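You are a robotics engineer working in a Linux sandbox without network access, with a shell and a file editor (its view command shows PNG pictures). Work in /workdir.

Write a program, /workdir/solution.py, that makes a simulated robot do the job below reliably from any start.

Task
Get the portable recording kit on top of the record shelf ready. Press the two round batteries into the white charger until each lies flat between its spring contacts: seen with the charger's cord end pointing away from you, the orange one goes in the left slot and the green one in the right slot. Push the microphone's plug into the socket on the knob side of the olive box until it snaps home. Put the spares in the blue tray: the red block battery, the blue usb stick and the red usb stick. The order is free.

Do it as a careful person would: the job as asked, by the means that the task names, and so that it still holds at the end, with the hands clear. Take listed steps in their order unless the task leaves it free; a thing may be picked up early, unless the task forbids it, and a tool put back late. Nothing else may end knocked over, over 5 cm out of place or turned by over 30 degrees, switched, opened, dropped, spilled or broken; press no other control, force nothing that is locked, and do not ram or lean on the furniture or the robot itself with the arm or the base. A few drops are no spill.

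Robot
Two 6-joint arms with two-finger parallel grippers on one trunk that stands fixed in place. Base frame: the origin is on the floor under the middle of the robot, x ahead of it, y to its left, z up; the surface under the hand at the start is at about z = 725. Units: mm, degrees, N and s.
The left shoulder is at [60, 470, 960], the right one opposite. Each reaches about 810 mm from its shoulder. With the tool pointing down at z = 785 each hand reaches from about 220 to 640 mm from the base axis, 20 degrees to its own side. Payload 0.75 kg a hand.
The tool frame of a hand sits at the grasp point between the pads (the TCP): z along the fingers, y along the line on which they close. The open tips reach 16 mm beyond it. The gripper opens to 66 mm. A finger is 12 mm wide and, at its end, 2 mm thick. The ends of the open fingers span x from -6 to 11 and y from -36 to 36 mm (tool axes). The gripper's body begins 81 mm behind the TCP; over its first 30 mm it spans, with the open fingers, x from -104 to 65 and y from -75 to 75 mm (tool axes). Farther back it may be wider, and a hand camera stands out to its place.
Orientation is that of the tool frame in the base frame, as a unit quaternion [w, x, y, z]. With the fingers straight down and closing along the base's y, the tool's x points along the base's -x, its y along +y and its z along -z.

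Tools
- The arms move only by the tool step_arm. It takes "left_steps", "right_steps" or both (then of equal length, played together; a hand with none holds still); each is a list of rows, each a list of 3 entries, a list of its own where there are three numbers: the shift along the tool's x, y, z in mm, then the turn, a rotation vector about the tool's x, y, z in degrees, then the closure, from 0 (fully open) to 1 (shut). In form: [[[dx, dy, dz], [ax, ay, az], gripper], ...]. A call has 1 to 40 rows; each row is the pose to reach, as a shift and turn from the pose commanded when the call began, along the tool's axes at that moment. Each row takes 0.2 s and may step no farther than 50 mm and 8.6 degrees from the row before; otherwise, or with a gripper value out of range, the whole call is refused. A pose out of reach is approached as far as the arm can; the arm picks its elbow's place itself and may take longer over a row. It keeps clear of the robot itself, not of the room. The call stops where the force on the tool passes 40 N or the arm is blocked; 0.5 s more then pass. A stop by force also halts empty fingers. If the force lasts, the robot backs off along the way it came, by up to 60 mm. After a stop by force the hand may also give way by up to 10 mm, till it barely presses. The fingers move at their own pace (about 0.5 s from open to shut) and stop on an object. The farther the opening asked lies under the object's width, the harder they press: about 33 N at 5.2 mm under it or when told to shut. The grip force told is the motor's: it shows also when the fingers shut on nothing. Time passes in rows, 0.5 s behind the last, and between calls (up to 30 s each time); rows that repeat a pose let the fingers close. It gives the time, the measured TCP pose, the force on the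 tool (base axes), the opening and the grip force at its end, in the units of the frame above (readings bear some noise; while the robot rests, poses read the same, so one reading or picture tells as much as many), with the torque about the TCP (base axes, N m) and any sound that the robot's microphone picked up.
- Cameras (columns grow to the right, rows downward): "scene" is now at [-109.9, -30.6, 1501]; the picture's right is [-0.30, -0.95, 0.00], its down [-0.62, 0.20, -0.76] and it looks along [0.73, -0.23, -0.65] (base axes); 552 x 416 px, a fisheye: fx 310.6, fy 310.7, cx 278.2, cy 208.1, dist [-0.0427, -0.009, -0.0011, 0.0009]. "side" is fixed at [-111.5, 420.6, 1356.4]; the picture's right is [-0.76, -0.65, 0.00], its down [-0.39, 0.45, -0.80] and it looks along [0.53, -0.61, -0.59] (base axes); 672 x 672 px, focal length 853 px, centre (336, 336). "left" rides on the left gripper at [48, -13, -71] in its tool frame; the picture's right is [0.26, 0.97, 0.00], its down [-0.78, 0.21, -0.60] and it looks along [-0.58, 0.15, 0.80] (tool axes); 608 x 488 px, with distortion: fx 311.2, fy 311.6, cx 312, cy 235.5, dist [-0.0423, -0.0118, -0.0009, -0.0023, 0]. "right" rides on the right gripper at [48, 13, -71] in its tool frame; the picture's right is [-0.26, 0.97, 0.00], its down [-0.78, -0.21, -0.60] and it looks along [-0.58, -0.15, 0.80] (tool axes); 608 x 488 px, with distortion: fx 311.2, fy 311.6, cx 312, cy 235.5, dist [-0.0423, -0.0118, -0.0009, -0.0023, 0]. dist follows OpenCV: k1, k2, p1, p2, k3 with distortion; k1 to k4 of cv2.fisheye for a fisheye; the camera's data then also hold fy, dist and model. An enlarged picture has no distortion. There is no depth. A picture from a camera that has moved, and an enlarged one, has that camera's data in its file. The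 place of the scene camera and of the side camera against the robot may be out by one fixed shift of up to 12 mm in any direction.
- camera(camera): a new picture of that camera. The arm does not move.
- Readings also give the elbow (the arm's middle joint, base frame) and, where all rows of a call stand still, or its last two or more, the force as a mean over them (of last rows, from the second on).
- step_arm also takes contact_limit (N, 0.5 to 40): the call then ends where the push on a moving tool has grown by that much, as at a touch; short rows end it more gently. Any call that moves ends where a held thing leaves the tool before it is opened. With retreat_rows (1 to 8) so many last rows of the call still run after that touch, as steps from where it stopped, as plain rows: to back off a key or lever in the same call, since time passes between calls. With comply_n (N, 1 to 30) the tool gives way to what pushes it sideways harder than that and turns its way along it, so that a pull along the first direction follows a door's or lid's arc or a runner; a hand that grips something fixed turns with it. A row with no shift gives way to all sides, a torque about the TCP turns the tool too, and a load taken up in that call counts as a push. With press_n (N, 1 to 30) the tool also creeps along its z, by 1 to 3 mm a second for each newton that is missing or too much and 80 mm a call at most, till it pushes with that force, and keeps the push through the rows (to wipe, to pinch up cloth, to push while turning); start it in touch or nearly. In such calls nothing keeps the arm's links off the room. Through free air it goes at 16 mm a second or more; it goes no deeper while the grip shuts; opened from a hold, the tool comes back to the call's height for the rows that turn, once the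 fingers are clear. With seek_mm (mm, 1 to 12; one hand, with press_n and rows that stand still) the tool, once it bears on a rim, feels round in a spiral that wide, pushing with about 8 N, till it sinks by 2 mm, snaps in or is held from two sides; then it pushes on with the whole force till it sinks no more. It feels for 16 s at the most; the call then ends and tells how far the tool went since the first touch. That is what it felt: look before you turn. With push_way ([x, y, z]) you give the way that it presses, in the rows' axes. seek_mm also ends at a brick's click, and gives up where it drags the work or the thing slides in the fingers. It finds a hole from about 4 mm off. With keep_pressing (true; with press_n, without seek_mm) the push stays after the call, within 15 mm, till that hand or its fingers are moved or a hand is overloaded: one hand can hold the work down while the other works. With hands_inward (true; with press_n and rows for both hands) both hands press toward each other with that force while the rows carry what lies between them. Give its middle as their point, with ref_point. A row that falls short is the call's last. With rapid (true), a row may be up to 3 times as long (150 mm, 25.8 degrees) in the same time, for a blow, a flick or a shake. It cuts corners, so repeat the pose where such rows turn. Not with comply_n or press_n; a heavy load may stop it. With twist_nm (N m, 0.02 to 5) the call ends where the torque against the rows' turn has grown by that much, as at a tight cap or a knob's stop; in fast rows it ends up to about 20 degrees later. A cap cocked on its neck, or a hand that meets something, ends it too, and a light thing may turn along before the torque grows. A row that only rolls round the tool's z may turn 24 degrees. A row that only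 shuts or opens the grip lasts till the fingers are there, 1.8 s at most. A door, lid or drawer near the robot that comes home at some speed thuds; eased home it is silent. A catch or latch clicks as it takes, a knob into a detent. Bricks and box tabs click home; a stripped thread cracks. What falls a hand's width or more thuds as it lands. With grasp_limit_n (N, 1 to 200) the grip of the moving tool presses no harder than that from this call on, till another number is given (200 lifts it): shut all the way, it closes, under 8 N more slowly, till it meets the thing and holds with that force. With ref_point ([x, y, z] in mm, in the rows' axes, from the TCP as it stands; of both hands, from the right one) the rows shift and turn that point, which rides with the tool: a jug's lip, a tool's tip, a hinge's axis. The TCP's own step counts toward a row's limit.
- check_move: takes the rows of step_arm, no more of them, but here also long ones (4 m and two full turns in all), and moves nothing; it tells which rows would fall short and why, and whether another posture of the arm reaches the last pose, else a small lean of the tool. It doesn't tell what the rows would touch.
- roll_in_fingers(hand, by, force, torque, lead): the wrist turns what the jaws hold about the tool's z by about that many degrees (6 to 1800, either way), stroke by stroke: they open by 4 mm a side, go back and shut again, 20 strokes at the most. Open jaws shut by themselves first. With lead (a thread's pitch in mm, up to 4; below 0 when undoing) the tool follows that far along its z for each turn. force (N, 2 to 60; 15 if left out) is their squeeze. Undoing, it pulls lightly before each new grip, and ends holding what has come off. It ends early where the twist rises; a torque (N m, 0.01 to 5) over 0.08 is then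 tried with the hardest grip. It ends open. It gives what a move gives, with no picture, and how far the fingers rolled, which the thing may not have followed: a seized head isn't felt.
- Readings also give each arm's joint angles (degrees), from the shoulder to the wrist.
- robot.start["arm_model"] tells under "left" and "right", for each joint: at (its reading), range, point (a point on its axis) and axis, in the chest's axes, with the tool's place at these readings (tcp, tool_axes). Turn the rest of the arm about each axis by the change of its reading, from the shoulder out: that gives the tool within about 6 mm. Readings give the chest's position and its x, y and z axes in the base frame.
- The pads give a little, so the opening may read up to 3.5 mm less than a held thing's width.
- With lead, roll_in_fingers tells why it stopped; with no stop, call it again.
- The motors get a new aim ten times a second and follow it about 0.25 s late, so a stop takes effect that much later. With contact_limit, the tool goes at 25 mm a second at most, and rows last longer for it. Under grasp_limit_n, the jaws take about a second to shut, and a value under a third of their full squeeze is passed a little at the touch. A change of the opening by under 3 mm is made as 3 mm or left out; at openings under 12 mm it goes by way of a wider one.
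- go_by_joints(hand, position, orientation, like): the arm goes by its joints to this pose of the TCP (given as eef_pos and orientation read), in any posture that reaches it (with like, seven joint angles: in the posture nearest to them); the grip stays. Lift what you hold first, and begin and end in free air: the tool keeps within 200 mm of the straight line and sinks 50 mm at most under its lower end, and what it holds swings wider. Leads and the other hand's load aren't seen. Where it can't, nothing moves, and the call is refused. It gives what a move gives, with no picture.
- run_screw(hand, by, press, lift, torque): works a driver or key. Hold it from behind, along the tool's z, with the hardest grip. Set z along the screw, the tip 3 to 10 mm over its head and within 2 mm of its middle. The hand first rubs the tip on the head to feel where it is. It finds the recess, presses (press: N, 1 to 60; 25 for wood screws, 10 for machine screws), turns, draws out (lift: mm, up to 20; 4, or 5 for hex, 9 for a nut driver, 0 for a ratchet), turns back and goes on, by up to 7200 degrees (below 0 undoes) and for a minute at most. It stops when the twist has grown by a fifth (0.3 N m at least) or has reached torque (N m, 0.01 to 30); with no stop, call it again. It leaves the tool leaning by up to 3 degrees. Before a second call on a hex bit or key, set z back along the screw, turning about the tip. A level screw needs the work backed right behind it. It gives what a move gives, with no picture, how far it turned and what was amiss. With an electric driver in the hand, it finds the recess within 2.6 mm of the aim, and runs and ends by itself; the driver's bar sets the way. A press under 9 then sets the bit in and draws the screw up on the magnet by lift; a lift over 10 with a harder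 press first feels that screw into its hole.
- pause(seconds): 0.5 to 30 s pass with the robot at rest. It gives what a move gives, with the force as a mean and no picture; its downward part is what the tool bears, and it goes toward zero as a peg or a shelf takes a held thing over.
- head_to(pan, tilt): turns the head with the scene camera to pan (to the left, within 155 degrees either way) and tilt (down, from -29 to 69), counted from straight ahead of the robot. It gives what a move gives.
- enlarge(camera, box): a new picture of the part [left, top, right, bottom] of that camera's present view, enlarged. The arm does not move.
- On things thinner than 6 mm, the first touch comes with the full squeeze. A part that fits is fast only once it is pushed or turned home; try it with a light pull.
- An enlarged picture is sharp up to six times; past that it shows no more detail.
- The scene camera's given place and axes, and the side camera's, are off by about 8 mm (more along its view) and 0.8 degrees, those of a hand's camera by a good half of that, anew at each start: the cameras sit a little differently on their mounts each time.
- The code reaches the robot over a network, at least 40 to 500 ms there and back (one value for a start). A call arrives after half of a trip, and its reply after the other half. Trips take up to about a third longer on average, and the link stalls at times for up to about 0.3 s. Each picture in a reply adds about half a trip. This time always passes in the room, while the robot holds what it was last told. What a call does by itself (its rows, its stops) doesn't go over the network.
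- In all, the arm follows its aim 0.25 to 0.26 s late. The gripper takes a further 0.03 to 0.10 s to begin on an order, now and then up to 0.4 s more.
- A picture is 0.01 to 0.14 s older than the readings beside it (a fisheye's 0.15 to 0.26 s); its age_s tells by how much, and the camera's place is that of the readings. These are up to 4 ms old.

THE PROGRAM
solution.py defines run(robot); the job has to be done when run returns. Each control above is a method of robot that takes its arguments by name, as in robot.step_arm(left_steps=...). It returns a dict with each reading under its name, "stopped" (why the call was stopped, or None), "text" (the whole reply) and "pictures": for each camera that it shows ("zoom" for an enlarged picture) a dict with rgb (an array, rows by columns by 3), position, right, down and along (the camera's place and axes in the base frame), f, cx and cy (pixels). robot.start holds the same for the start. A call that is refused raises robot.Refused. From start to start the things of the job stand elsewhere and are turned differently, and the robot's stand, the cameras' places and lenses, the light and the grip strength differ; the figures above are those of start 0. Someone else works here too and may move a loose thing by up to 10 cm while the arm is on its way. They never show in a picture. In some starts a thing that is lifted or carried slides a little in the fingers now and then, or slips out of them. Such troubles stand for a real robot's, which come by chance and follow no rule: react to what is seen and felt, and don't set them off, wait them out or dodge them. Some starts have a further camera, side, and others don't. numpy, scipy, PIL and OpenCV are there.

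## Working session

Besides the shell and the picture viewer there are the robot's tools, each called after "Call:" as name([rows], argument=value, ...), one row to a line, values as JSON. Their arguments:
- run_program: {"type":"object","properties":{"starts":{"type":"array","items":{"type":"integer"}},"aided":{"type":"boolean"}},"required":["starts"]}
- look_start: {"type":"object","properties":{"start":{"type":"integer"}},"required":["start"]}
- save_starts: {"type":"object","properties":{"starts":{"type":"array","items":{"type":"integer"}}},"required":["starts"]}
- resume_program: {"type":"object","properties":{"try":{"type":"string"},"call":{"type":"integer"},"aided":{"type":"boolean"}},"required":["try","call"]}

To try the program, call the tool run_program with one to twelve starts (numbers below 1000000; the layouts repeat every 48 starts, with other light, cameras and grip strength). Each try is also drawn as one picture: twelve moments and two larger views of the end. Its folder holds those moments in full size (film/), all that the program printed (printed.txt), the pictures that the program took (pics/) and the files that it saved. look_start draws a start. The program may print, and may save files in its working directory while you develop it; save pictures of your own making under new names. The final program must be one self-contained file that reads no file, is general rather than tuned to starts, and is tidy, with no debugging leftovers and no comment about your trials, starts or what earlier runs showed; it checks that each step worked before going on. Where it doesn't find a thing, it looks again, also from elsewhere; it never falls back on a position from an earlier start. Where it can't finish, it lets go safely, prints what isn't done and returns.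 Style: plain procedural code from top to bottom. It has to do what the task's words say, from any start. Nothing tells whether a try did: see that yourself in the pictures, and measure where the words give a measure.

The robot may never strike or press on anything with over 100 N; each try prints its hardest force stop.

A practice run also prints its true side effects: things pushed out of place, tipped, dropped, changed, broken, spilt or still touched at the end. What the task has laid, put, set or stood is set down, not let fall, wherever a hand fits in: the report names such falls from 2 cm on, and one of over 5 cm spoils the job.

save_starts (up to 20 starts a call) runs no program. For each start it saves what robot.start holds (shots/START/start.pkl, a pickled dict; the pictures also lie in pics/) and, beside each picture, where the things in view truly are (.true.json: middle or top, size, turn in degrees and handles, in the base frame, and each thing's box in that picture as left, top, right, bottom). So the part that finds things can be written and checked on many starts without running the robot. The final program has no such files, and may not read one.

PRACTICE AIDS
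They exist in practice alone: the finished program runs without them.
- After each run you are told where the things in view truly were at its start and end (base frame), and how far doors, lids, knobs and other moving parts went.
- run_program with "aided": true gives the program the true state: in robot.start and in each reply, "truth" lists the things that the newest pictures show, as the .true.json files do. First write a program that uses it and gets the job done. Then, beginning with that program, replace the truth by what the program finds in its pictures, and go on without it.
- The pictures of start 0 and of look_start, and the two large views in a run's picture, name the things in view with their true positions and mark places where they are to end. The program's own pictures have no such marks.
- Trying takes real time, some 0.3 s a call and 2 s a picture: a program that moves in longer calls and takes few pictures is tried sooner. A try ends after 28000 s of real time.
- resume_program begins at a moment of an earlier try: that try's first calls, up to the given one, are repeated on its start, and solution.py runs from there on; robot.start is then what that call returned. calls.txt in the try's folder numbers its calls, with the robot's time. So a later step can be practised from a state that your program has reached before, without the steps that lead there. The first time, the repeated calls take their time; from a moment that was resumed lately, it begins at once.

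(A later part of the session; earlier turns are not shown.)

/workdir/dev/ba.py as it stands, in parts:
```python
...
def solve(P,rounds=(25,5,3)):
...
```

```bash
cd /workdir; mkdir -p src; cat > src/a_head.py <<'E'
"""Gets the recording kit ready: batteries into the charger, plug into the socket, spares into the tray.

The arms' readings are some degrees off, so the program first calibrates each arm and its camera on the
wood grain of the shelf. Things are then found by colour and fitted with their shapes, and every grasp,
placement and push is aimed from a close look and checked afterwards. Units: mm, degrees, N.
"""
import cv2
import numpy as np
from scipy.optimize import least_squares
from scipy.spatial.transform import Rotation

UP = np.array([0.0, 0.0, 1.0])
JOINTS = [0, 1, 3, 4, 5, 6]                    # the readings' third joint is a dummy


class Failed(Exception):
    """A step that did not work."""


# ---------------------------------------------------------------- geometry

def turn(vector):
    """Rotation matrix of a rotation vector in degrees."""
    return cv2.Rodrigues(np.radians(np.asarray(vector, float)))[0]


def turn_of(matrix):
    return Rotation.from_matrix(matrix).as_rotvec(degrees=True)


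def spin(yaw):
    return turn([0, 0, yaw])


def heading(vector):
    return np.degrees(np.arctan2(vector[1], vector[0]))


def wrap(angle, period=360):
    return (angle + period / 2) % period - period / 2


def unit(vector):
    return vector / np.linalg.norm(vector, axis=-1, keepdims=True)


def orthonormal(matrix):
    u, _, v = np.linalg.svd(matrix)
    return u @ v


def fingers_down(yaw, lean=0.0, roll=0.0):
    """Tool orientation whose camera looks towards `yaw`; `lean` swings the fingertips that way."""
    return spin(yaw) @ turn([roll, 0, 0]) @ turn([0, -lean, 0]) @ np.diag([-1.0, 1.0, -1.0])


E
cat > src/b_arm.py <<'E'
# ---------------------------------------------------------------- arms

# How far the command runs ahead of a joint that friction holds back, going down and going up.
LEAD = np.array([[-0.2, -2.4, -1.05, -0.3, -0.25, -0.2], [0.2, -0.25, 0.2, 0.3, 0.35, 0.2]])
LEAD_SPREAD = np.array([0.3, 0.9, 0.8, 0.5, 0.5, 0.4])
JOINT_LIMITS = np.array([[-150, -60, 28, -110, 14, -166], [150, 67, 160, 110, 120, 166]])


def make_arm(robot, name):
    """The state of one arm. Its joint vectors are kept as read; adding `offset` gives the true ones."""
    start = robot.start
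    model = start["arm_model"][name]
    chest, origin = np.array(start["chest axes"]).T, np.array(start["chest position"])
    arm = dict(robot=robot, name=name, side=1 if name == "left" else -1, grip=0.0, lead=LEAD.copy(),
               rest=np.array(model["at"])[JOINTS], offset=np.zeros(6), load=None,
               points=np.array(model["point"])[JOINTS] @ chest.T + origin,
               axes=unit(np.array(model["axis"])[JOINTS] @ chest.T),
               tcp=chest @ model["tcp"] + origin, tool=orthonormal(chest @ np.array(model["tool_axes"]).T))
    place, axes = given_pose(start["pictures"][name])
    arm["given_mount"] = arm["mount"] = (arm["tool"].T @ (place - arm["tcp"]), arm["tool"].T @ axes)
    arm["q"], arm["command"], arm["way"] = arm["rest"].copy(), arm["rest"].copy(), np.zeros(6)
    take_readings(arm, start)
    return arm


def forward(arm, q):
    """TCP position, tool orientation and their Jacobian (per degree) at joint angles q."""
    rotation, shift, axes, points = np.eye(3), np.zeros(3), [], []
    for axis, point, angle in zip(arm["axes"], arm["points"], q - arm["rest"]):
        axes.append(rotation @ axis)
        points.append(rotation @ point + shift)
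        step = turn(axis * angle)
        shift = shift + rotation @ (point - step @ point)
        rotation = rotation @ step
    position = rotation @ arm["tcp"] + shift
    axes = np.array(axes)
    return position, rotation @ arm["tool"], np.r_[np.radians(np.cross(axes, position - points).T), axes.T]


def inverse(arm, position, rotation, q):
    """Joint angles near q that give the pose, or None."""
    weight = np.array([1, 1, 1, 3, 3, 3])
    for _ in range(30):
        now, facing, jacobian = forward(arm, q)
        error = np.r_[position - now, turn_of(rotation @ facing.T)] * weight
        if np.abs(error).max() < 0.01:
            return q
        jacobian = jacobian * weight[:, None]
        step = np.linalg.solve(jacobian.T @ jacobian + 0.002 * np.eye(6), jacobian.T @ error)
        q = q + step * min(1.0, 20 / np.abs(step).max())
    return None


def posture(arm, position, rotation, margin=0.0):
    """Joint angles, as read, that truly bring the tool to a pose with the elbow up; None if out of reach."""
    wrist = position - rotation[:, 2] * np.linalg.norm(arm["tcp"] - arm["points"][4]) - arm["points"][1]
    if np.linalg.norm(wrist) > 602:
        return None
    bearing = -arm["side"] * heading(wrist)
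    roll = wrap(-arm["side"] * (heading(wrist) - heading(np.cross(rotation[:, 1], UP))))
    q = inverse(arm, position, rotation, np.array([bearing, 35, 70, 0, 70, roll]))
    if q is None:
        return None
    q = q - arm["offset"]
    q[5] = wrap(q[5])
    return q if np.all(q > JOINT_LIMITS[0] + margin) and np.all(q < JOINT_LIMITS[1] - margin) else None


def tool_pose(arm, q=None):
    """Where the tool truly is."""
    return forward(arm, (arm["q"] if q is None else q) + arm["offset"])[:2]


def take_readings(arm, reply):
    name = arm["name"]
    q = np.array(reply[name + "_joint angles"])[JOINTS]
    position, _, jacobian = forward(arm, q)
    # The position is read more finely than the joints are.
    fine = jacobian[:3].T @ np.linalg.solve(jacobian[:3] @ jacobian[:3].T + 10 * np.eye(3),
                                            reply[name + "_eef_pos"] - position)
    arm.update(q=q + fine, gap=reply[name + "_finger_gap"], force=np.array(reply[name + "_wrist_force"]),
               reply=reply)


def send(arm, commands, grips=None, **options):
    """Runs the arm through commanded joint vectors; a step too long for one row is split."""
    origin, frame, _ = forward(arm, arm["command"])
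    rows, last = [], arm["command"]
    for k, command in enumerate(commands):
        (p0, r0, _), (p1, r1, _) = forward(arm, last), forward(arm, command)
        parts = int(max(np.linalg.norm(p1 - p0) / 46, np.linalg.norm(turn_of(r0.T @ r1)) / 8)) + 1
        for part in range(1, parts + 1):
            rows.append((last + (command - last) * part / parts, arm["grip"] if grips is None else grips[k]))
        last = command
    for first in range(0, len(rows), 40):
        steps = []
        for command, grip in rows[first:first + 40]:
            position, rotation, _ = forward(arm, command)
            steps.append([(frame.T @ (position - origin)).tolist(), turn_of(frame.T @ rotation).tolist(), grip])
        reply = arm["robot"].step_arm(**{arm["name"] + "_steps": steps}, **options)
        take_readings(arm, reply)
        arm["command"], arm["grip"], origin, frame = command, grip, position, rotation
        if reply["stopped"]:
            arm["command"] = arm["q"].copy()
            break
    return reply


def follow(arm, path, settle=1, learn=True, **options):
    """Takes the joints along a path, commanding each ahead by what its friction holds back."""
    command, reached, way, commands = arm["command"].copy(), arm["q"].copy(), np.zeros(6), []
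    for q in path:
        moves = np.abs(q - reached) > 0.03
        way[moves] = np.sign(q - reached)[moves]
        reached[moves] = q[moves]
        command = np.where(moves, q + np.where(way > 0, arm["lead"][1], arm["lead"][0]), command)
        commands.append(command)
    reply = send(arm, commands + commands[-1:] * settle, **options)
    arm["way"] = np.where(way != 0, way, arm["way"])
    if learn and not reply["stopped"]:
        for joint in np.flatnonzero(way):
            row = int(way[joint] > 0)
            arm["lead"][row, joint] = np.clip(arm["command"][joint] - arm["q"][joint],
                                              LEAD[row, joint] - LEAD_SPREAD[joint],
                                              LEAD[row, joint] + LEAD_SPREAD[joint])
    return reply


def straight_path(arm, q, position, rotation, pace):
    """Joint path of a straight move that starts and ends gently; None if it leaves the arm's reach."""
    start, facing = tool_pose(arm, q)
    twist = turn_of(rotation @ facing.T)
    count = int(max(np.linalg.norm(position - start) / pace, np.linalg.norm(twist) / 6) * 1.3) + 1
    path = []
    for k in range(1, count + 1):
        s = k / count - 0.3 * np.sin(2 * np.pi * k / count) / (2 * np.pi)
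        q = inverse(arm, start + (position - start) * s, turn(twist * s) @ facing, q + arm["offset"])
        if q is None or q[2] < 19:
            return None
        q = q - arm["offset"]
        path.append(q)
    return path


def move(arm, position, rotation, pace=20, **options):
    path = straight_path(arm, arm["q"], position, rotation, pace)
    if path is None:
        raise Failed("a straight move is out of reach")
    reply = follow(arm, path, **options)
    if reply["stopped"]:
        raise Failed("the arm was stopped: " + str(reply["stopped"]))


def swing(arm, goal, floor):
    """Goes by the joints to a posture; on the way the TCP is kept above the height `floor`."""
    if goal is None:
        raise Failed("a pose is out of reach")
    start = arm["q"]
    (p0, _), (p1, _) = tool_pose(arm), tool_pose(arm, goal)
    count = int(max(np.linalg.norm(p1 - p0) / 24, np.abs(goal - start).max() / 5.5)) + 2
    path = []
    for k in range(1, count + 1):
        q = start + (goal - start) * (k / count - 0.3 * np.sin(2 * np.pi * k / count) / (2 * np.pi))
        position, _, jacobian = forward(arm, q + arm["offset"])
        lift = max(0.0, min(floor, p0[2], p1[2]) - position[2]) / jacobian[2, 1]
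        path.append(q + lift * np.array([0, 1, 0, 0, -1, 0]))
    reply = follow(arm, path, settle=2)
    if reply["stopped"]:
        raise Failed("the arm was stopped: " + str(reply["stopped"]))


def home_in(arm, position, rotation, within=0.6, tries=6):
    """Repeats small corrections until the TCP is where it should be."""
    for _ in range(tries):
        now, facing = tool_pose(arm)
        if np.linalg.norm(position - now) < within and np.linalg.norm(turn_of(rotation @ facing.T)) < 1.0:
            break
        move(arm, position, rotation)


def set_gap(arm, gap, **options):
    """Opens or shuts the fingers to a gap, with the arm at rest."""
    return send(arm, [arm["command"]] * 2, [float(np.clip(1 - gap / 66, 0, 1))] * 2, **options)


E
cat > src/c_cam.py <<'E'
# ---------------------------------------------------------------- cameras

def given_pose(picture):
    return np.array(picture["position"], float), orthonormal(np.c_[picture["right"], picture["down"], picture["along"]])


def to_pixels(view, points):
    """Pixels (column, row) at which a view shows points of the base frame."""
    local = (points - view["place"]) @ view["axes"]
    depth = np.maximum(local[..., 2], 1e-3)
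    x, y = local[..., 0] / depth, local[..., 1] / depth
    k1, k2, p1, p2, k3 = view["lens"]
    r2 = np.minimum(x * x + y * y, 2.2)
    k = 1 + r2 * (k1 + r2 * (k2 + r2 * k3))
    x, y = x * k + 2 * p1 * x * y + p2 * (r2 + 2 * x * x), y * k + p1 * (r2 + 2 * y * y) + 2 * p2 * x * y
    return np.stack([x, y], -1) * view["focal"] + view["centre"]


def to_rays(view, pixels):
    """Directions, in the base frame, in which a view's pixels look."""
    seen = (np.asarray(pixels, float) - view["centre"]) / view["focal"]
    k1, k2, p1, p2, k3 = view["lens"]
    x, y = seen[..., 0], seen[..., 1]
    for _ in range(10):
        r2 = np.minimum(x * x + y * y, 2.2)
        k = 1 + r2 * (k1 + r2 * (k2 + r2 * k3))
        x, y = ((seen[..., 0] - 2 * p1 * x * y - p2 * (r2 + 2 * x * x)) / k,
                (seen[..., 1] - p1 * (r2 + 2 * y * y) - 2 * p2 * x * y) / k)
    return np.stack([x, y, np.ones_like(x)], -1) @ view["axes"].T


def on_level(view, pixels, height):
    """The points at a height that a view's pixels show."""
    rays = to_rays(view, pixels)
    return view["place"] + rays * ((height - view["place"][2]) / np.minimum(rays[..., 2], -1e-3))[..., None]


def sample(image, pixels):
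    pixels = np.clip(pixels, -5, 5000).astype(np.float32)
    return cv2.remap(image, pixels[..., 0], pixels[..., 1], cv2.INTER_LINEAR)


def place_view(view):
    """Sets a view's true camera pose from its joint angles and its arm's calibration."""
    arm = view["arm"]
    view["tcp"], view["tool"] = tool_pose(arm, view["q"])
    view["place"], view["axes"] = view["tcp"] + view["tool"] @ arm["mount"][0], view["tool"] @ arm["mount"][1]


def make_view(arm, picture):
    view = dict(arm=arm, rgb=picture["rgb"], gap=arm["gap"], lens=picture.get("dist", np.zeros(5)),
                focal=np.array([picture["f"], picture.get("fy", picture["f"])]),
                centre=np.array([picture["cx"], picture["cy"]]) - 0.5)
    place, axes = given_pose(picture)
    tool = axes @ arm["given_mount"][1].T
    q = inverse(arm, place - tool @ arm["given_mount"][0], tool, arm["q"])
    view["q"] = arm["q"] if q is None else q
    place_view(view)
    return view


def look(arm):
    view = make_view(arm, arm["robot"].camera(camera=arm["name"])["pictures"][arm["name"]])
    arm["view"] = view
    return view


def look_closer(arm, point, span):
    """An enlarged view round a point, `span` pixels of the plain picture wide."""
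    plain = dict(arm["view"], q=arm["q"])
    place_view(plain)
    half = np.array([span / 2, span * 0.4])
    middle = np.clip(to_pixels(plain, point), half, plain["rgb"].shape[1::-1] - half)
    box = [int(value) for value in np.r_[middle - half, middle + half]]
    return make_view(arm, arm["robot"].enlarge(camera=arm["name"], box=box)["pictures"]["zoom"])


E
cat > src/d_cal.py <<'E'
# ---------------------------------------------------------------- calibration on the wood grain

MAP_CORNER = np.array([200.0, -480.0])         # the grain is compared on a 1 mm grid that starts here
MAP_SIZE = (500, 900)
SHELF = 725.0                                  # rough height of the shelf; the calibration refines it
# Survey poses of the left arm, mirrored for the right one: x, y, z, yaw, lean, roll.
SURVEY = [(300, 130, 1000, 0, -22, 0), (340, 200, 880, 45, -15, -10), (390, 120, 850, 85, 0, 12),
          (400, 80, 900, 30, -25, 12), (370, 150, 840, -10, 8, -14), (380, 130, 960, -45, -20, 0),
          (390, 190, 840, -90, -15, 12), (430, 130, 860, -135, 5, -10), (440, 150, 900, -175, -10, 10),
          (400, 200, 900, -100, 15, -8), (420, 230, 960, -20, -28, 0)]


def chroma(view):
    """Log colour ratios (red to green, green to blue) and brightness of a view, and those of its wood."""
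    if "warm" not in view:
        rgb = cv2.GaussianBlur(view["rgb"].astype(np.float32), (0, 0), 0.8) + 6
        view["warm"], view["yellow"] = np.log(rgb[..., 0] / rgb[..., 1]), np.log(rgb[..., 1] / rgb[..., 2])
        view["light"] = rgb.max(-1)
        wood = ((np.abs(view["warm"] - 0.33) < 0.22) & (np.abs(view["yellow"] - 0.58) < 0.32) & (view["light"] > 70))
        view["wood"] = (np.array([np.median(view[key][wood]) for key in ("warm", "yellow", "light")])
                        if wood.sum() > 2000 else np.array([0.33, 0.55, 150.0]))
    return view["warm"] - view["wood"][0], view["yellow"] - view["wood"][1], view["light"] / view["wood"][2]


def bare_wood(view):
    """Mask of the pixels that show nothing but the shelf."""
    warm, yellow, light = chroma(view)
    level = cv2.GaussianBlur(np.log(light), (0, 0), 0.7)
    edge = np.hypot(cv2.Sobel(level, cv2.CV_32F, 1, 0), cv2.Sobel(level, cv2.CV_32F, 0, 1)) / 8
    mask = (np.abs(warm) < 0.12) & (np.abs(yellow) < 0.25) & (light > 0.4) & (edge < 0.035)
    mask = cv2.morphologyEx(mask.astype(np.uint8), cv2.MORPH_OPEN, np.ones((9, 9), np.uint8))
    return cv2.erode(mask, np.ones((5, 5), np.uint8), borderType=cv2.BORDER_CONSTANT, borderValue=0)


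def grain_map(view, height):
    """The grain that a view shows, laid on the map's grid and evened in contrast, and where it is valid."""
    grid = np.stack(np.broadcast_arrays(MAP_CORNER[0] + np.arange(MAP_SIZE[0])[None, :],
                                        MAP_CORNER[1] + np.arange(MAP_SIZE[1])[:, None], height), -1)
    pixels = to_pixels(view, grid)
    distance, above = np.linalg.norm(grid - view["place"], axis=-1), view["place"][2] - height
    valid = ((sample(bare_wood(view).astype(np.float32), pixels) > 0.99) & (distance ** 2 / above < 650)
             & ((grid - view["place"]) @ view["axes"][:, 2] > 0.55 * distance)).astype(np.float32)
    level = np.log(view["rgb"][..., :2].sum(-1, dtype=np.float32) + 5)
    level = sample(cv2.GaussianBlur(level, (0, 0), float(np.clip(130 / above, 0.3, 2))), pixels)

    def blur(image, across, along):
        return (cv2.GaussianBlur(image * valid, (0, 0), across, sigmaY=along)
                / (cv2.GaussianBlur(valid, (0, 0), across, sigmaY=along) + 1e-6))

    grain = blur(level, 1.2, 1.2) - blur(level, 4, 4)
    grain = grain - 0.6 * blur(grain, 0.3, 8)          # long streaks say little about a shift along them
    return grain / np.sqrt(blur(grain * grain, 5, 5) + 1e-6) * valid, valid


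def match_grain(first, second, reach):
    """Pairs of map points (x, y, x, y) at which two grain maps show the same patch."""
    half, pairs = 16, []
    cover = cv2.blur(first[1], (2 * half + 1,) * 2) * cv2.dilate(cv2.blur(second[1], (2 * half + 1,) * 2),
                                                                 np.ones((reach, reach), np.uint8))
    rim = half + reach
    for row, column in np.argwhere(cover[rim:-rim:20, rim:-rim:20] > 0.6) * 20 + rim:
        patch = first[0][row - half:row + half + 1, column - half:column + half + 1]
        field = second[0][row - rim:row + rim + 1, column - rim:column + rim + 1]
        score = cv2.matchTemplate(field, patch, cv2.TM_CCORR) / (patch * patch).sum()
        j, i = np.unravel_index(score.argmax(), score.shape)
        if 0 < i < 2 * reach and 0 < j < 2 * reach and score[j, i] > 0.3:
            shift = [i - reach + peak_offset(*score[j, i - 1:i + 2]), j - reach + peak_offset(*score[j - 1:j + 2, i])]
            pairs.append([column, row, column + shift[0], row + shift[1]])
    if len(pairs) >= 10:
        pairs = np.array(pairs) + np.tile(MAP_CORNER, 2)
        _, agree = cv2.findHomography(pairs[:, :2], pairs[:, 2:], cv2.RANSAC, 1.2)
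        if agree is not None and agree.sum() >= max(10, 0.25 * len(pairs)):
            return pairs[agree.ravel() > 0]
    return np.zeros((0, 4))


def peak_offset(before, top, after):
    return 0.5 * (before - after) / np.minimum(before - 2 * top + after, -1e-9)


def ground_points(place, axes, rays, height):
    """Where rays of a camera meet the shelf, and the derivatives by its shift, its turn and the height."""
    rays = rays @ axes.T
    reach = rays * ((height - place[2]) / rays[:, 2])[:, None]
    slope = rays[:, :2, None] / rays[:, 2, None, None]
    by_shift = np.eye(3)[None, :2] - slope * UP
    by_turn = np.radians(np.cross(reach[:, None, :], by_shift))
    return (place + reach)[:, :2], np.concatenate([by_shift, by_turn], 2), slope


def adjust(arms, views, links, height):
    """Fits the joint offsets, the camera mounts and the shelf's height to the matched grain.

    Unknowns: 12 for each arm, the height, and a small error of its own for each view.
    """
    spread = np.r_[np.tile([0.8, 0.6, 0.6, 2.5, 2.5, 2.5, 5, 5, 5, 0.4, 0.4, 0.4], 2), 10,
                   np.tile([0.3, 0.3, 0.3, 0.05, 0.05, 0.05], len(views))]
    x = np.zeros(len(spread))
    for k, arm in enumerate(arms):
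        x[12 * k:12 * k + 12] = np.r_[arm["offset"], arm["mount"][0] - arm["given_mount"][0],
                                      turn_of(arm["mount"][1] @ arm["given_mount"][1].T)]
    x[24] = height - SHELF
    for tolerance in (20, 8, 3, 1, 0.6, 0.6, 0.6):
        height, cameras = SHELF + x[24], []
        for n, view in enumerate(views):
            first, own = 12 * (view["arm"] is arms[1]), slice(25 + 6 * n, 31 + 6 * n)
            jacobian = forward(view["arm"], view["q"] + view["arm"]["offset"])[2]
            chain = np.zeros((6, len(x)))
            chain[:, first:first + 6] = jacobian
            chain[:3, first:first + 6] += np.radians(np.cross(jacobian[3:].T, view["place"] - view["tcp"]).T)
            chain[:3, first + 6:first + 9] = chain[3:, first + 9:first + 12] = view["tool"]
            chain[:, own] = np.eye(6)
            cameras.append((view["place"] + x[own][:3], turn(x[own][3:]) @ view["axes"], chain))
        normal, gradient, misses = np.diag(spread ** -2.0), x / spread ** 2, []
        for i, j, rays_i, rays_j in links:
            a, by_a, slope_a = ground_points(*cameras[i][:2], rays_i, height)
            b, by_b, slope_b = ground_points(*cameras[j][:2], rays_j, height)
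            miss = a - b
            local = np.concatenate([by_a, -by_b, slope_a - slope_b], 2)
            # Misses count as angles; else they would shrink with the cameras' height.
            above = cameras[i][0][2] + cameras[j][0][2] - 2 * height
            local[:, :, [2, 8, 12]] -= miss[:, :, None] / above * [1, 1, -2]
            weight = 4 / (1 + (miss * miss).sum(1) / tolerance ** 2)
            chain = np.r_[cameras[i][2], cameras[j][2], np.eye(len(x))[24:25]]
            normal += chain.T @ np.einsum("n,nki,nkj->ij", weight, local, local) @ chain
            gradient += chain.T @ np.einsum("n,nki,nk->i", weight, local, miss)
            misses.append(np.linalg.norm(miss, axis=1))
        x -= np.linalg.solve(normal, gradient)
        for arm, part in zip(arms, x[:24].reshape(2, 12)):
            arm["offset"] = part[:6].copy()
            arm["mount"] = (arm["given_mount"][0] + part[6:9], turn(part[9:]) @ arm["given_mount"][1])
        for view in views:
            place_view(view)
    return SHELF + x[24], np.median(np.concatenate(misses))


def calibrate(arms, views):
    """Calibrates both arms from their views of the shelf and returns the shelf's height."""
    height = SHELF
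    for reach in (36, 12, 4):
        maps, links = [grain_map(view, height) for view in views], []
        for j, second in enumerate(views):
            for i, first in enumerate(views[:j]):
                if (reach > 20 and j - i > 3) or (maps[i][1] * maps[j][1]).sum() < 5000:
                    continue
                pairs = match_grain(maps[i], maps[j], reach)
                if len(pairs):
                    points = np.insert(pairs, [2, 4], height, axis=1)
                    links.append((i, j, (points[:, :3] - first["place"]) @ first["axes"],
                                  (points[:, 3:] - second["place"]) @ second["axes"]))
        if len(links) < len(views) / 2:
            raise Failed("too little of the shelf's grain was matched to calibrate the arms")
        height, miss = adjust(arms, views, links, height)
        print(f"calibration: {len(links)} pairs of views agree within {miss:.2f} mm")
    return height


def park(arm):
    swing(arm, posture(arm, np.array([300.0, 380 * arm["side"], 980]), fingers_down(-20 * arm["side"], -10)), 900)


def survey(arms):
    """Both arms look the shelf over from many sides."""
    views = []
    park(arms[1])
    for arm in arms:
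        side = arm["side"]
        for x, y, z, yaw, lean, roll in SURVEY:
            swing(arm, posture(arm, np.array([x, y * side, z]), fingers_down(yaw * side, lean, roll * side)), 900)
            views.append(look(arm))
        park(arm)
    return views


E
cat > dev/build.sh <<'E'
#!/bin/sh
cd /workdir; cat src/[a-z]_*.py > dev/kit.py
E
chmod +x dev/build.sh; dev/build.sh
cat > dev/t8.py <<'E'
import pickle,types
from kit import *
np.set_printoptions(precision=1,suppress=True,linewidth=200)
st=pickle.load(open('shots/0/start.pkl','rb'))
rb=types.SimpleNamespace(start=st)
for n in('left','right'):
    arm=make_arm(rb,n);side=arm['side']
    print(arm['q'],arm['given_mount'][0])
    for x,y,z,yaw,lean,roll in SURVEY+[(300,380,980,-20,-10,0)]:
        p=np.array([x,y*side,z]);R=fingers_down(yaw*side,lean,roll*side)
        c=p+R@arm['mount'][0];d=R@arm['mount'][1][:,2]
        body=np.array([[x,y,z] for x in(-130,70) for y in(-80,80) for z in(-81,-200)])@R.T+p
        print(posture(arm,p,R),c,c+d*(725-c[2])/d[2],body[:,2].min().round(),body[:,0].max().round())
E
python3 dev/t8.py
```

```text
[51.6 15.8 81.8  0.  83.2 51.5] [ 47.9 -13.  -70.2]
[47.2 21.4 74.7 16.2 98.9 47.5] [ 281.9  117.  1083. ] [369.4 174.1 725. ] 1026.0 495.0
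[ 35.6  10.9 114.4  21.9  49.5  65.7] [319.3 180.9 961.2] [383.4 241.6 725. ] 910.0 502.0
[ 43.6  38.7  73.1   7.7  77.7 126.3] [413.1  69.9 915.9] [345.8 222.7 725. ] 913.0 521.0
[ 41.4  53.2  39.7  20.7 105.6  76.4] [403.2  47.  979.3] [398.6 156.9 725. ] 901.0 627.0
[ 42.6  20.6 108.1  12.   37.6  24.9] [314.1 162.5 904.1] [478.2 127.5 725. ] 889.0 503.0
[ 46.5  39.1  52.4   0.5 108.6   1.6] [ 355.9  135.7 1042.3] [455.3 108.6 725. ] 992.0 571.0
[ 48.9  27.8  96.5 -21.5  61.4 -28.3] [360.6 218.1 915.7] [435.4 141.6 725. ] 867.0 459.0
[ 40.9  43.3  62.4   4.2  84.6 -94.5] [467.1 169.1 927. ] [350.4  44.6 725. ] 920.0 571.0
[  40.2   23.1   90.2   -0.2   52.6 -133.9] [472.6 179.2 974. ] [355.2  79.1 725. ] 942.0 500.0
[ 30.8  21.4  93.5  18.1  68.2 -75.4] [406.1 264.4 956.7] [381.1 -12.1 725. ] 948.0 523.0
[ 31.3  36.3  59.4   5.7 111.8  12. ] [ 406.7  221.  1044.5] [464.6 253.1 725. ] 970.0 643.0
[ 20.5 -10.4 117.6   0.1  82.8   0.4] [ 262.7  379.7 1057.4] [432.8 378.7 725. ] 1037.0 480.0
[51.5 15.  73.2  0.  92.5 51.5] [ 49.   12.5 -71.5]
[47.2 21.5 74.7 16.2 98.9 47.6] [ 281.4 -117.5 1084.6] [ 369.4 -174.6  725. ] 1026.0 495.0
[ 35.6  10.9 114.3  21.9  49.5  65.7] [ 318.3 -181.   962.7] [ 383. -242.  725.] 910.0 502.0
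[ 43.6  38.7  73.    7.7  77.8 126.3] [412.7 -68.9 917.4] [ 345.2 -222.9  725. ] 913.0 521.0
[ 41.4  53.2  39.6  20.7 105.6  76.4] [402.7 -46.9 981. ] [ 398.3 -157.4  725. ] 901.0 627.0
[ 42.7  20.7 108.   12.   37.6  25. ] [ 313.  -163.5  905.1] [ 478.2 -128.1  725. ] 889.0 503.0
[ 46.5  39.1  52.4   0.5 108.6   1.6] [ 355.9 -136.4 1043.9] [ 455.7 -108.9  725. ] 992.0 571.0
[ 48.9  27.8  96.4 -21.5  61.4 -28.2] [ 360.8 -218.8  917.4] [ 436.  -141.5  725. ] 867.0 459.0
[ 40.9  43.3  62.4   4.2  84.6 -94.5] [ 468.4 -169.4  928.1] [350.9 -44.3 725. ] 920.0 571.0
[  40.2   23.1   90.2   -0.2   52.6 -133.9] [ 473.4 -179.   975.6] [355.1 -78.5 725. ] 942.0 500.0
[ 30.8  21.4  93.5  18.1  68.2 -75.4] [ 407.  -265.6  957.6] [381.6  12.2 725. ] 948.0 523.0
[ 31.3  36.3  59.4   5.7 111.8  12.1] [ 406.7 -221.6 1046.1] [ 464.8 -253.6  725. ] 970.0 643.0
[ 20.5 -10.4 117.6   0.1  82.8   0.5] [ 262.1 -380.5 1058.9] [ 433.  -379.2  725. ] 1037.0 480.0
```

```bash
cd /workdir; sed -i 's/(400, 80, 900, 30, -25, 12)/(360, 80, 900, 30, -22, 12)/; s/(420, 230, 960, -20, -28, 0)/(360, 230, 960, -20, -25, 0)/' src/d_cal.py; dev/build.sh
cat > dev/hook.py <<'E'
import pickle, numpy as np, traceback
np.set_printoptions(precision=2,suppress=True,linewidth=200)
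class Spy:
    def __init__(s,robot):
        s.r=robot;s.start=robot.start;s.Refused=robot.Refused;s.log=[]
    def __getattr__(s,n):
        f=getattr(s.r,n)
        def g(**k):
            r=f(**k);s.log.append((n,k,r));return r
        return g
KEEP=('rgb','gap','lens','focal','centre','q','tcp','tool','place','axes','tag')
def slim(v):
    d={k:v[k] for k in KEEP if k in v}; d['arm']=slimarm(v['arm']); return d
def slimarm(a): return {k:v for k,v in a.items() if k not in('robot','view','reply','world')}
def dump(name,o): pickle.dump(o,open(name,'wb'))
E
cat > solution.py <<'E'
import sys
sys.path.insert(0,'/workdir/dev')
from kit import *
from hook import *
def run(robot):
    robot=Spy(robot)
    arms=[make_arm(robot,n) for n in('left','right')]
    views=survey(arms)
    h=calibrate(arms,views)
    print('h',h,robot.log[-2][2].get('t'))
    for a in arms: print(a['offset'],a['mount'][0]-a['given_mount'][0],turn_of(a['mount'][1]@a['given_mount'][1].T))
    ex=[]
    arm=arms[1]
    ch=[np.array(t['centre']) for t in robot.start['truth'] if t['name']=='battery charger'][0]
    for d,R in(((0,-30,60),fingers_down(90,18)),((-19,-10,40),fingers_down(90,18)),((-30,-114,45),fingers_down(0,0))):
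        p=ch+d
        swing(arm,posture(arm,p+[0,0,40],R),820)
        o=[]
        for k in range(5):
            move(arm,p,R); o.append(np.linalg.norm(tool_pose(arm)[0]-p))
        print('home',np.array(o),turn_of(tool_pose(arm)[1]@R.T),arm['lead'].ravel())
        ex.append(look(arm)); print('creep',ex[-1]['q']-arm['q'])
        ex.append(look_closer(arm,ch+[0,0,10] if d[1]>-100 else ch+[27,-114,9],330 if d[1]>-100 else 150))
        move(arm,p+[0,0,50],R)
    for a in arms[::-1]:
        swing(a,posture(a,np.array([320,a['side']*60,860.]),fingers_down(90*a['side'],-10)),850)
        for g in(66,40,14,0):
            set_gap(a,g); ex.append(look(a))
        set_gap(a,66)
        park(a)
    dump('data.pkl',(h,[slim(v) for v in views],[slim(v) for v in ex],[slimarm(a) for a in arms],robot.start['truth']))
E
```

```text
(no output)
```

Call:
run_program(starts=[0,14,9], aided=true)

```text
start 0: the program ran to its end; ended at 185 s after 96 calls; force stops 0; side effects: none; picture: runs/005_start0/film.png
truly, at the start (base frame, mm): rechargeable battery middle [361.0, -87.0, 732.0], turned 101.0 degrees; first charger slot top [449.0, -57.0, 743.0], turned 90.0 degrees; rechargeable battery middle [301.0, -62.0, 732.0], turned 154.0 degrees; second charger slot top [411.0, -57.0, 743.0], turned 90.0 degrees; usb stick middle [351.0, 140.0, 729.0], turned 90.0 degrees; blue battery tray middle [451.0, 119.0, 732.0], turned -109.0 degrees; usb stick middle [571.0, 70.0, 729.0], turned 90.0 degrees; block battery middle [293.0, 178.0, 749.0], turned -24.0 degrees; microphone plug middle [358.0, -200.0, 731.0], turned 90.0 degrees; interface input socket middle [457.0, -164.0, 748.0], turned -90.0 degrees; battery charger middle [430.0, -50.0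, 739.0], turned 180.0 degrees; interface gain knob middle [449.0, -200.0, 748.0], turned to 135.0 degrees (shut 0.0, open 270.0); interface volume knob middle [449.0, -280.0, 753.0], turned to 135.0 degrees (shut 0.0, open 270.0); olive audio interface middle [520.0, -230.0, 751.0], turned -90.0 degrees; microphone cord middle [419.0, -322.0, 742.0]; charger mains cord middle [542.0, -115.0, 729.0]
truly, at the end (base frame, mm): rechargeable battery middle [361.0, -87.0, 732.0], turned 101.0 degrees; first charger slot top [449.0, -57.0, 743.0], turned 90.0 degrees; rechargeable battery middle [301.0, -62.0, 732.0], turned 154.0 degrees; second charger slot top [411.0, -57.0, 743.0], turned 90.0 degrees; usb stick middle [351.0, 140.0, 729.0], turned 90.0 degrees; blue battery tray middle [451.0, 119.0, 732.0], turned -109.0 degrees; usb stick middle [571.0, 70.0, 729.0], turned 90.0 degrees; block battery middle [293.0, 178.0, 749.0], turned -24.0 degrees; microphone plug middle [358.0, -200.0, 731.0], turned 90.0 degrees; interface input socket middle [457.0, -164.0, 748.0], turned -90.0 degrees; microphone cord middle [419.0, -322.0, 742.0]; headphones middle [450.0, 410.0, 762.0], turned 90.0 degrees; interface volume knob middle [449.0, -280.0, 753.0], turned to 135.0 degrees (shut 0.0, open 270.0); interface gain knob middle [449.0, -200.0, 748.0], turned to 135.0 degrees (shut 0.0, open 270.0); microphone middle [521.0, -465.0, 744.0], turned 87.0 degrees; olive audio interface middle [520.0, -230.0, 751.0], turned -90.0 degrees
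truly, parts that move: interface gain knob turns from 0 (shut) to 270 (open) degrees: 135 at the start, 135 to 135 on the way, 135 at the end; interface volume knob turns from 0 (shut) to 270 (open) degrees: 135 at the start, 135 to 135 on the way, 135 at the end
calibration: 57 pairs of views agree within 0.31 mm
calibration: 191 pairs of views agree within 0.29 mm
calibration: 188 pairs of views agree within 0.27 mm
h 724.4958657299823 None
[ 0.45  0.05  0.09 -1.9   0.42 -2.68] [ 0.73 -5.46  2.39] [-0.34  0.33  0.1 ]
[ 0.1   0.35 -0.64  0.38  0.72 -4.37] [ 7.22  2.37 -2.91] [ 0.01 -0.49 -0.11]
home [4.42 5.26 2.08 3.3  1.35] [ 0.13 -0.03  0.  ] [-0.11 -1.73 -0.25 -0.32 -0.07 -0.05  0.07  0.28  0.55  0.12  0.02 -0.13]
creep [ 0.18 -0.03  0.13 -0.08 -0.05  0.19]
home [1.93 5.07 3.8  2.74 2.58] [-0.02  0.26  0.09] [-0.14 -1.61 -0.25  0.08 -0.35  0.2   0.16  0.64  0.59 -0.03 -0.15 -0.  ]
creep [ 0.13 -0.06  0.09 -0.04 -0.05  0.15]
home [1.13 2.17 0.7  0.87 0.7 ] [-0.15 -0.03  0.21] [-0.3  -1.59 -0.4  -0.32 -0.18  0.2   0.16  0.53  0.38 -0.04 -0.    0.44]
creep [-0.05  0.05 -0.05  0.    0.01  0.02]

start 14: the program ran to its end; ended at 178 s after 96 calls; force stops 0; side effects: none; picture: runs/005_start14/film.png
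truly, at the start (base frame, mm): rechargeable battery middle [327.0, -138.0, 732.0], turned 160.0 degrees; first charger slot top [499.0, -57.0, 743.0], turned 90.0 degrees; rechargeable battery middle [391.0, 25.0, 732.0], turned 157.0 degrees; second charger slot top [461.0, -57.0, 743.0], turned 90.0 degrees; usb stick middle [401.0, 140.0, 729.0], turned 90.0 degrees; blue battery tray middle [569.0, 169.0, 732.0], turned -153.0 degrees; usb stick middle [621.0, 70.0, 729.0], turned 90.0 degrees; block battery middle [348.0, 172.0, 749.0], turned -67.0 degrees; microphone plug middle [408.0, -200.0, 731.0], turned 90.0 degrees; interface input socket middle [507.0, -164.0, 748.0], turned -90.0 degrees; interface gain knob middle [499.0, -200.0, 748.0], turned to 135.0 degrees (shut 0.0, open 270.0); battery charger middle [480.0, -50.0, 739.0], turned 180.0 degrees; interface volume knob middle [499.0, -280.0, 753.0], turned to 135.0 degrees (shut 0.0, open 270.0); microphone cord middle [469.0, -322.0, 742.0]; olive audio interface middle [570.0, -230.0, 751.0], turned -90.0 degrees; charger mains cord middle [592.0, -115.0, 729.0]
truly, at the end (base frame, mm): rechargeable battery middle [327.0, -138.0, 732.0], turned 160.0 degrees; first charger slot top [499.0, -57.0, 743.0], turned 90.0 degrees; rechargeable battery middle [391.0, 25.0, 732.0], turned 157.0 degrees; second charger slot top [461.0, -57.0, 743.0], turned 90.0 degrees; usb stick middle [401.0, 140.0, 729.0], turned 90.0 degrees; blue battery tray middle [569.0, 169.0, 732.0], turned -153.0 degrees; usb stick middle [621.0, 70.0, 729.0], turned 90.0 degrees; block battery middle [348.0, 172.0, 749.0], turned -67.0 degrees; microphone plug middle [408.0, -200.0, 731.0], turned 90.0 degrees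; interface input socket middle [507.0, -164.0, 748.0], turned -90.0 degrees; microphone cord middle [469.0, -322.0, 742.0]; headphones middle [500.0, 410.0, 762.0], turned 90.0 degrees; interface volume knob middle [499.0, -280.0, 753.0], turned to 135.0 degrees (shut 0.0, open 270.0); interface gain knob middle [499.0, -200.0, 748.0], turned to 135.0 degrees (shut 0.0, open 270.0); microphone middle [571.0, -465.0, 744.0], turned 87.0 degrees; olive audio interface middle [570.0, -230.0, 751.0], turned -90.0 degrees
truly, parts that move: interface gain knob turns from 0 (shut) to 270 (open) degrees: 135 at the start, 135 to 135 on the way, 135 at the end; interface volume knob turns from 0 (shut) to 270 (open) degrees: 135 at the start, 135 to 135 on the way, 135 at the end
calibration: 56 pairs of views agree within 0.24 mm
calibration: 178 pairs of views agree within 0.23 mm
calibration: 177 pairs of views agree within 0.22 mm
h 724.7675943776628 None
[-1.42 -0.02 -0.12  3.31  0.7  -0.25] [-0.22 -4.24 -1.15] [ 0.03 -0.23  0.03]
[ 0.18  0.22 -0.04 -1.15 -0.02 -0.32] [-8.73 -6.19  8.6 ] [0.02 0.16 0.01]
home [2.98 3.17 2.22 2.93 3.35] [ 0.14 -0.66  0.18] [-0.09 -1.59 -0.25 -0.28 -0.41  0.2   0.1   0.49  0.66 -0.01 -0.06  0.35]
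creep [-0.03  0.17 -0.28  0.    0.11  0.01]
home [3.44 1.8  1.92 1.13 1.38] [ 0.04 -0.33  0.05] [-0.1  -2.47 -0.25 -0.24 -0.43 -0.27  0.03  0.39  0.77  0.    0.05 -0.01]
creep [-0.02  0.17 -0.31  0.03  0.11  0.02]
home [0.94 1.58 0.77 1.36 0.63] [-0.03  0.08 -0.08] [-0.21 -1.96 -0.32 -0.25 -0.44 -0.09  0.01  0.45  0.66  0.    0.    0.  ]
creep [-0.01  0.07 -0.07 -0.   -0.01  0.04]

start 9: the program ran to its end; ended at 172 s after 96 calls; force stops 0; side effects: none; picture: runs/005_start9/film.png
truly, at the start (base frame, mm): rechargeable battery middle [283.0, -62.0, 732.0], turned 3.0 degrees; first charger slot top [449.0, -107.0, 743.0], turned 90.0 degrees; rechargeable battery middle [269.0, -140.0, 732.0], turned -87.0 degrees; second charger slot top [411.0, -107.0, 743.0], turned 90.0 degrees; usb stick middle [351.0, 90.0, 729.0], turned 90.0 degrees; blue battery tray middle [491.0, 99.0, 732.0], turned -174.0 degrees; usb stick middle [571.0, 20.0, 729.0], turned 90.0 degrees; block battery middle [303.0, 8.0, 749.0], turned 173.0 degrees; microphone plug middle [358.0, -250.0, 731.0], turned 90.0 degrees; interface input socket middle [457.0, -214.0, 748.0], turned -90.0 degrees; interface volume knob middle [449.0, -330.0, 753.0], turned to 135.0 degrees (shut 0.0, open 270.0); microphone cord middle [419.0, -372.0, 742.0]; interface gain knob middle [449.0, -250.0, 748.0], turned to 135.0 degrees (shut 0.0, open 270.0); olive audio interface middle [520.0, -280.0, 751.0], turned -90.0 degrees; charger mains cord middle [542.0, -165.0, 729.0]; battery charger middle [430.0, -100.0, 739.0], turned 180.0 degrees
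truly, at the end (base frame, mm): rechargeable battery middle [283.0, -62.0, 732.0], turned 3.0 degrees; first charger slot top [449.0, -107.0, 743.0], turned 90.0 degrees; rechargeable battery middle [269.0, -140.0, 732.0], turned -87.0 degrees; second charger slot top [411.0, -107.0, 743.0], turned 90.0 degrees; usb stick middle [351.0, 90.0, 729.0], turned 90.0 degrees; blue battery tray middle [491.0, 99.0, 732.0], turned -174.0 degrees; usb stick middle [571.0, 20.0, 729.0], turned 90.0 degrees; block battery middle [303.0, 8.0, 749.0], turned 173.0 degrees; microphone plug middle [358.0, -250.0, 731.0], turned 90.0 degrees; interface input socket middle [457.0, -214.0, 748.0], turned -90.0 degrees; microphone cord middle [419.0, -372.0, 742.0]; interface volume knob middle [449.0, -330.0, 753.0], turned to 135.0 degrees (shut 0.0, open 270.0); headphones middle [450.0, 360.0, 762.0], turned 90.0 degrees; interface gain knob middle [449.0, -250.0, 748.0], turned to 135.0 degrees (shut 0.0, open 270.0); olive audio interface middle [520.0, -280.0, 751.0], turned -90.0 degrees; microphone middle [521.0, -515.0, 744.0], turned 87.0 degrees
truly, parts that move: interface volume knob turns from 0 (shut) to 270 (open) degrees: 135 at the start, 135 to 135 on the way, 135 at the end; interface gain knob turns from 0 (shut) to 270 (open) degrees: 135 at the start, 135 to 135 on the way, 135 at the end
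calibration: 57 pairs of views agree within 0.24 mm
calibration: 193 pairs of views agree within 0.21 mm
calibration: 189 pairs of views agree within 0.20 mm
h 724.2746718058457 None
[-0.17 -0.04  0.25 -0.33 -0.84  3.64] [ 5.8  -2.13 -6.38] [ 0.29  0.38 -0.09]
[-0.14  0.02  0.06  0.89 -1.55  0.2 ] [ 5.48  0.55 -4.91] [0.25 0.1  0.01]
home [2.73 2.65 0.71 1.35 1.64] [ 0.04 -0.05  0.11] [-0.13 -1.65 -0.26  0.1   0.01 -0.2   0.11  0.38  0.42  0.69 -0.   -0.2 ]
creep [ 0.11 -0.23  0.38 -0.06 -0.2   0.04]
home [0.38 2.89 2.34 0.47 3.83] [-0.14  0.32  0.11] [ 0.02 -1.92 -0.39  0.2  -0.11 -0.06  0.16  0.55  0.42  0.51  0.29 -0.2 ]
creep [ 0.09 -0.22  0.3  -0.07 -0.06  0.05]
home [2.26 2.07 1.76 4.88 1.74] [ 0.15 -0.01 -0.03] [-0.2  -1.65 -0.25  0.05  0.2  -0.2   0.09  0.65  0.03  0.47 -0.15 -0.12]
creep [ 0.02 -0.02 -0.02  0.02  0.03 -0.08]
```

```bash
cd /workdir; cat > solution.py <<'E'
import sys
sys.path.insert(0,'/workdir/dev')
from kit import *
from hook import *
def run(robot):
    robot=Spy(robot)
    arms=[make_arm(robot,n) for n in('left','right')]
    park(arms[0]);arm=arms[1]
    swing(arm,posture(arm,np.array([430,-60,850.]),fingers_down(90,18)),820)
    D=[]
    def rec(tag):
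        D.append((tag,arm['reply']['t'],arm['command'].copy(),arm['q'].copy(),arm['reply']))
    for j,seq in((1,[-4,3.5,.1,.1,.2,.4,1,-.5,-.5,-.5,-.5,-.5,-.5,-.2,-.2,2,.3,.3]),(2,[3,-3,-.1,-.1,-.2,-.4,.3,.3,.3,.3,.3,.3,.1,.1,-1,-.2,-.2]),(0,[-2,2,.1,.1,.1,-.1,-.1,-.1,-.1,-.1,-.1]),(4,[-3,3,.1,.1,.1,-.2,-.2,-.2,-.2,-.1,-.1]),(3,[-3,3,.1,.1,.1,-.2,-.2,-.2,-.2,-.1,-.1])):
        for d in seq:
            c=arm['command'].copy();c[j]+=d
            send(arm,[c]);rec((j,d))
            for k in range(3):
                take_readings(arm,robot.pause(seconds=.5 if k<2 else 2));rec(None)
    dump('data.pkl',(D,slimarm(arm)))
E
cat > dev/t9.py <<'E'
import pickle,sys,numpy as np
np.set_printoptions(precision=2,suppress=True,linewidth=200)
D,arm=pickle.load(open(sys.argv[1]+'/data.pkl','rb'))
last=D[0][3]
for i in range(0,len(D),4):
    j,d=D[i][0]
    print(j,'%5.1f'%d,'dq',np.array([D[i+k][3][j]-last[j] for k in range(4)]),'lead %.2f'%(D[i+3][2]-D[i+3][3])[j],'others',D[i+3][3]-last, D[i+3][4]['right_joint angles'][[0,1,3,4,5,6][j]])
    last=D[i+3][3]
print([d[1] for d in D[:9]])
E
```

```text
(no output)
```

Call:
run_program(starts=[0])

```text
start 0: the program ran to its end; ended at 426 s after 274 calls; force stops 0; side effects: none; picture: runs/006_start0/film.png
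truly, at the start (base frame, mm): rechargeable battery middle [361.0, -87.0, 732.0], turned 101.0 degrees; first charger slot top [449.0, -57.0, 743.0], turned 90.0 degrees; rechargeable battery middle [301.0, -62.0, 732.0], turned 154.0 degrees; second charger slot top [411.0, -57.0, 743.0], turned 90.0 degrees; usb stick middle [351.0, 140.0, 729.0], turned 90.0 degrees; blue battery tray middle [451.0, 119.0, 732.0], turned -109.0 degrees; usb stick middle [571.0, 70.0, 729.0], turned 90.0 degrees; block battery middle [293.0, 178.0, 749.0], turned -24.0 degrees; microphone plug middle [358.0, -200.0, 731.0], turned 90.0 degrees; interface input socket middle [457.0, -164.0, 748.0], turned -90.0 degrees; battery charger middle [430.0, -50.0, 739.0], turned 180.0 degrees; interface gain knob middle [449.0, -200.0, 748.0], turned to 135.0 degrees (shut 0.0, open 270.0); interface volume knob middle [449.0, -280.0, 753.0], turned to 135.0 degrees (shut 0.0, open 270.0); olive audio interface middle [520.0, -230.0, 751.0], turned -90.0 degrees; microphone cord middle [419.0, -322.0, 742.0]; charger mains cord middle [542.0, -115.0, 729.0]
truly, at the end (base frame, mm): rechargeable battery middle [361.0, -87.0, 732.0], turned 101.0 degrees; first charger slot top [449.0, -57.0, 743.0], turned 90.0 degrees; rechargeable battery middle [301.0, -62.0, 732.0], turned 154.0 degrees; second charger slot top [411.0, -57.0, 743.0], turned 90.0 degrees; usb stick middle [351.0, 140.0, 729.0], turned 90.0 degrees; blue battery tray middle [451.0, 119.0, 732.0], turned -109.0 degrees; usb stick middle [571.0, 70.0, 729.0], turned 90.0 degrees; block battery middle [293.0, 178.0, 749.0], turned -24.0 degrees; microphone plug middle [358.0, -200.0, 731.0], turned 90.0 degrees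; interface input socket middle [457.0, -164.0, 748.0], turned -90.0 degrees; battery charger middle [430.0, -50.0, 739.0], turned 180.0 degrees; charger mains cord middle [542.0, -115.0, 729.0]; interface gain knob middle [449.0, -200.0, 748.0], turned to 135.0 degrees (shut 0.0, open 270.0); charger mains plug middle [594.0, -50.0, 736.0], turned 90.0 degrees; olive audio interface middle [520.0, -230.0, 751.0], turned -90.0 degrees; interface volume knob middle [449.0, -280.0, 753.0], turned to 135.0 degrees (shut 0.0, open 270.0)
truly, parts that move: interface gain knob turns from 0 (shut) to 270 (open) degrees: 135 at the start, 135 to 135 on the way, 135 at the end; interface volume knob turns from 0 (shut) to 270 (open) degrees: 135 at the start, 135 to 135 on the way, 135 at the end
```

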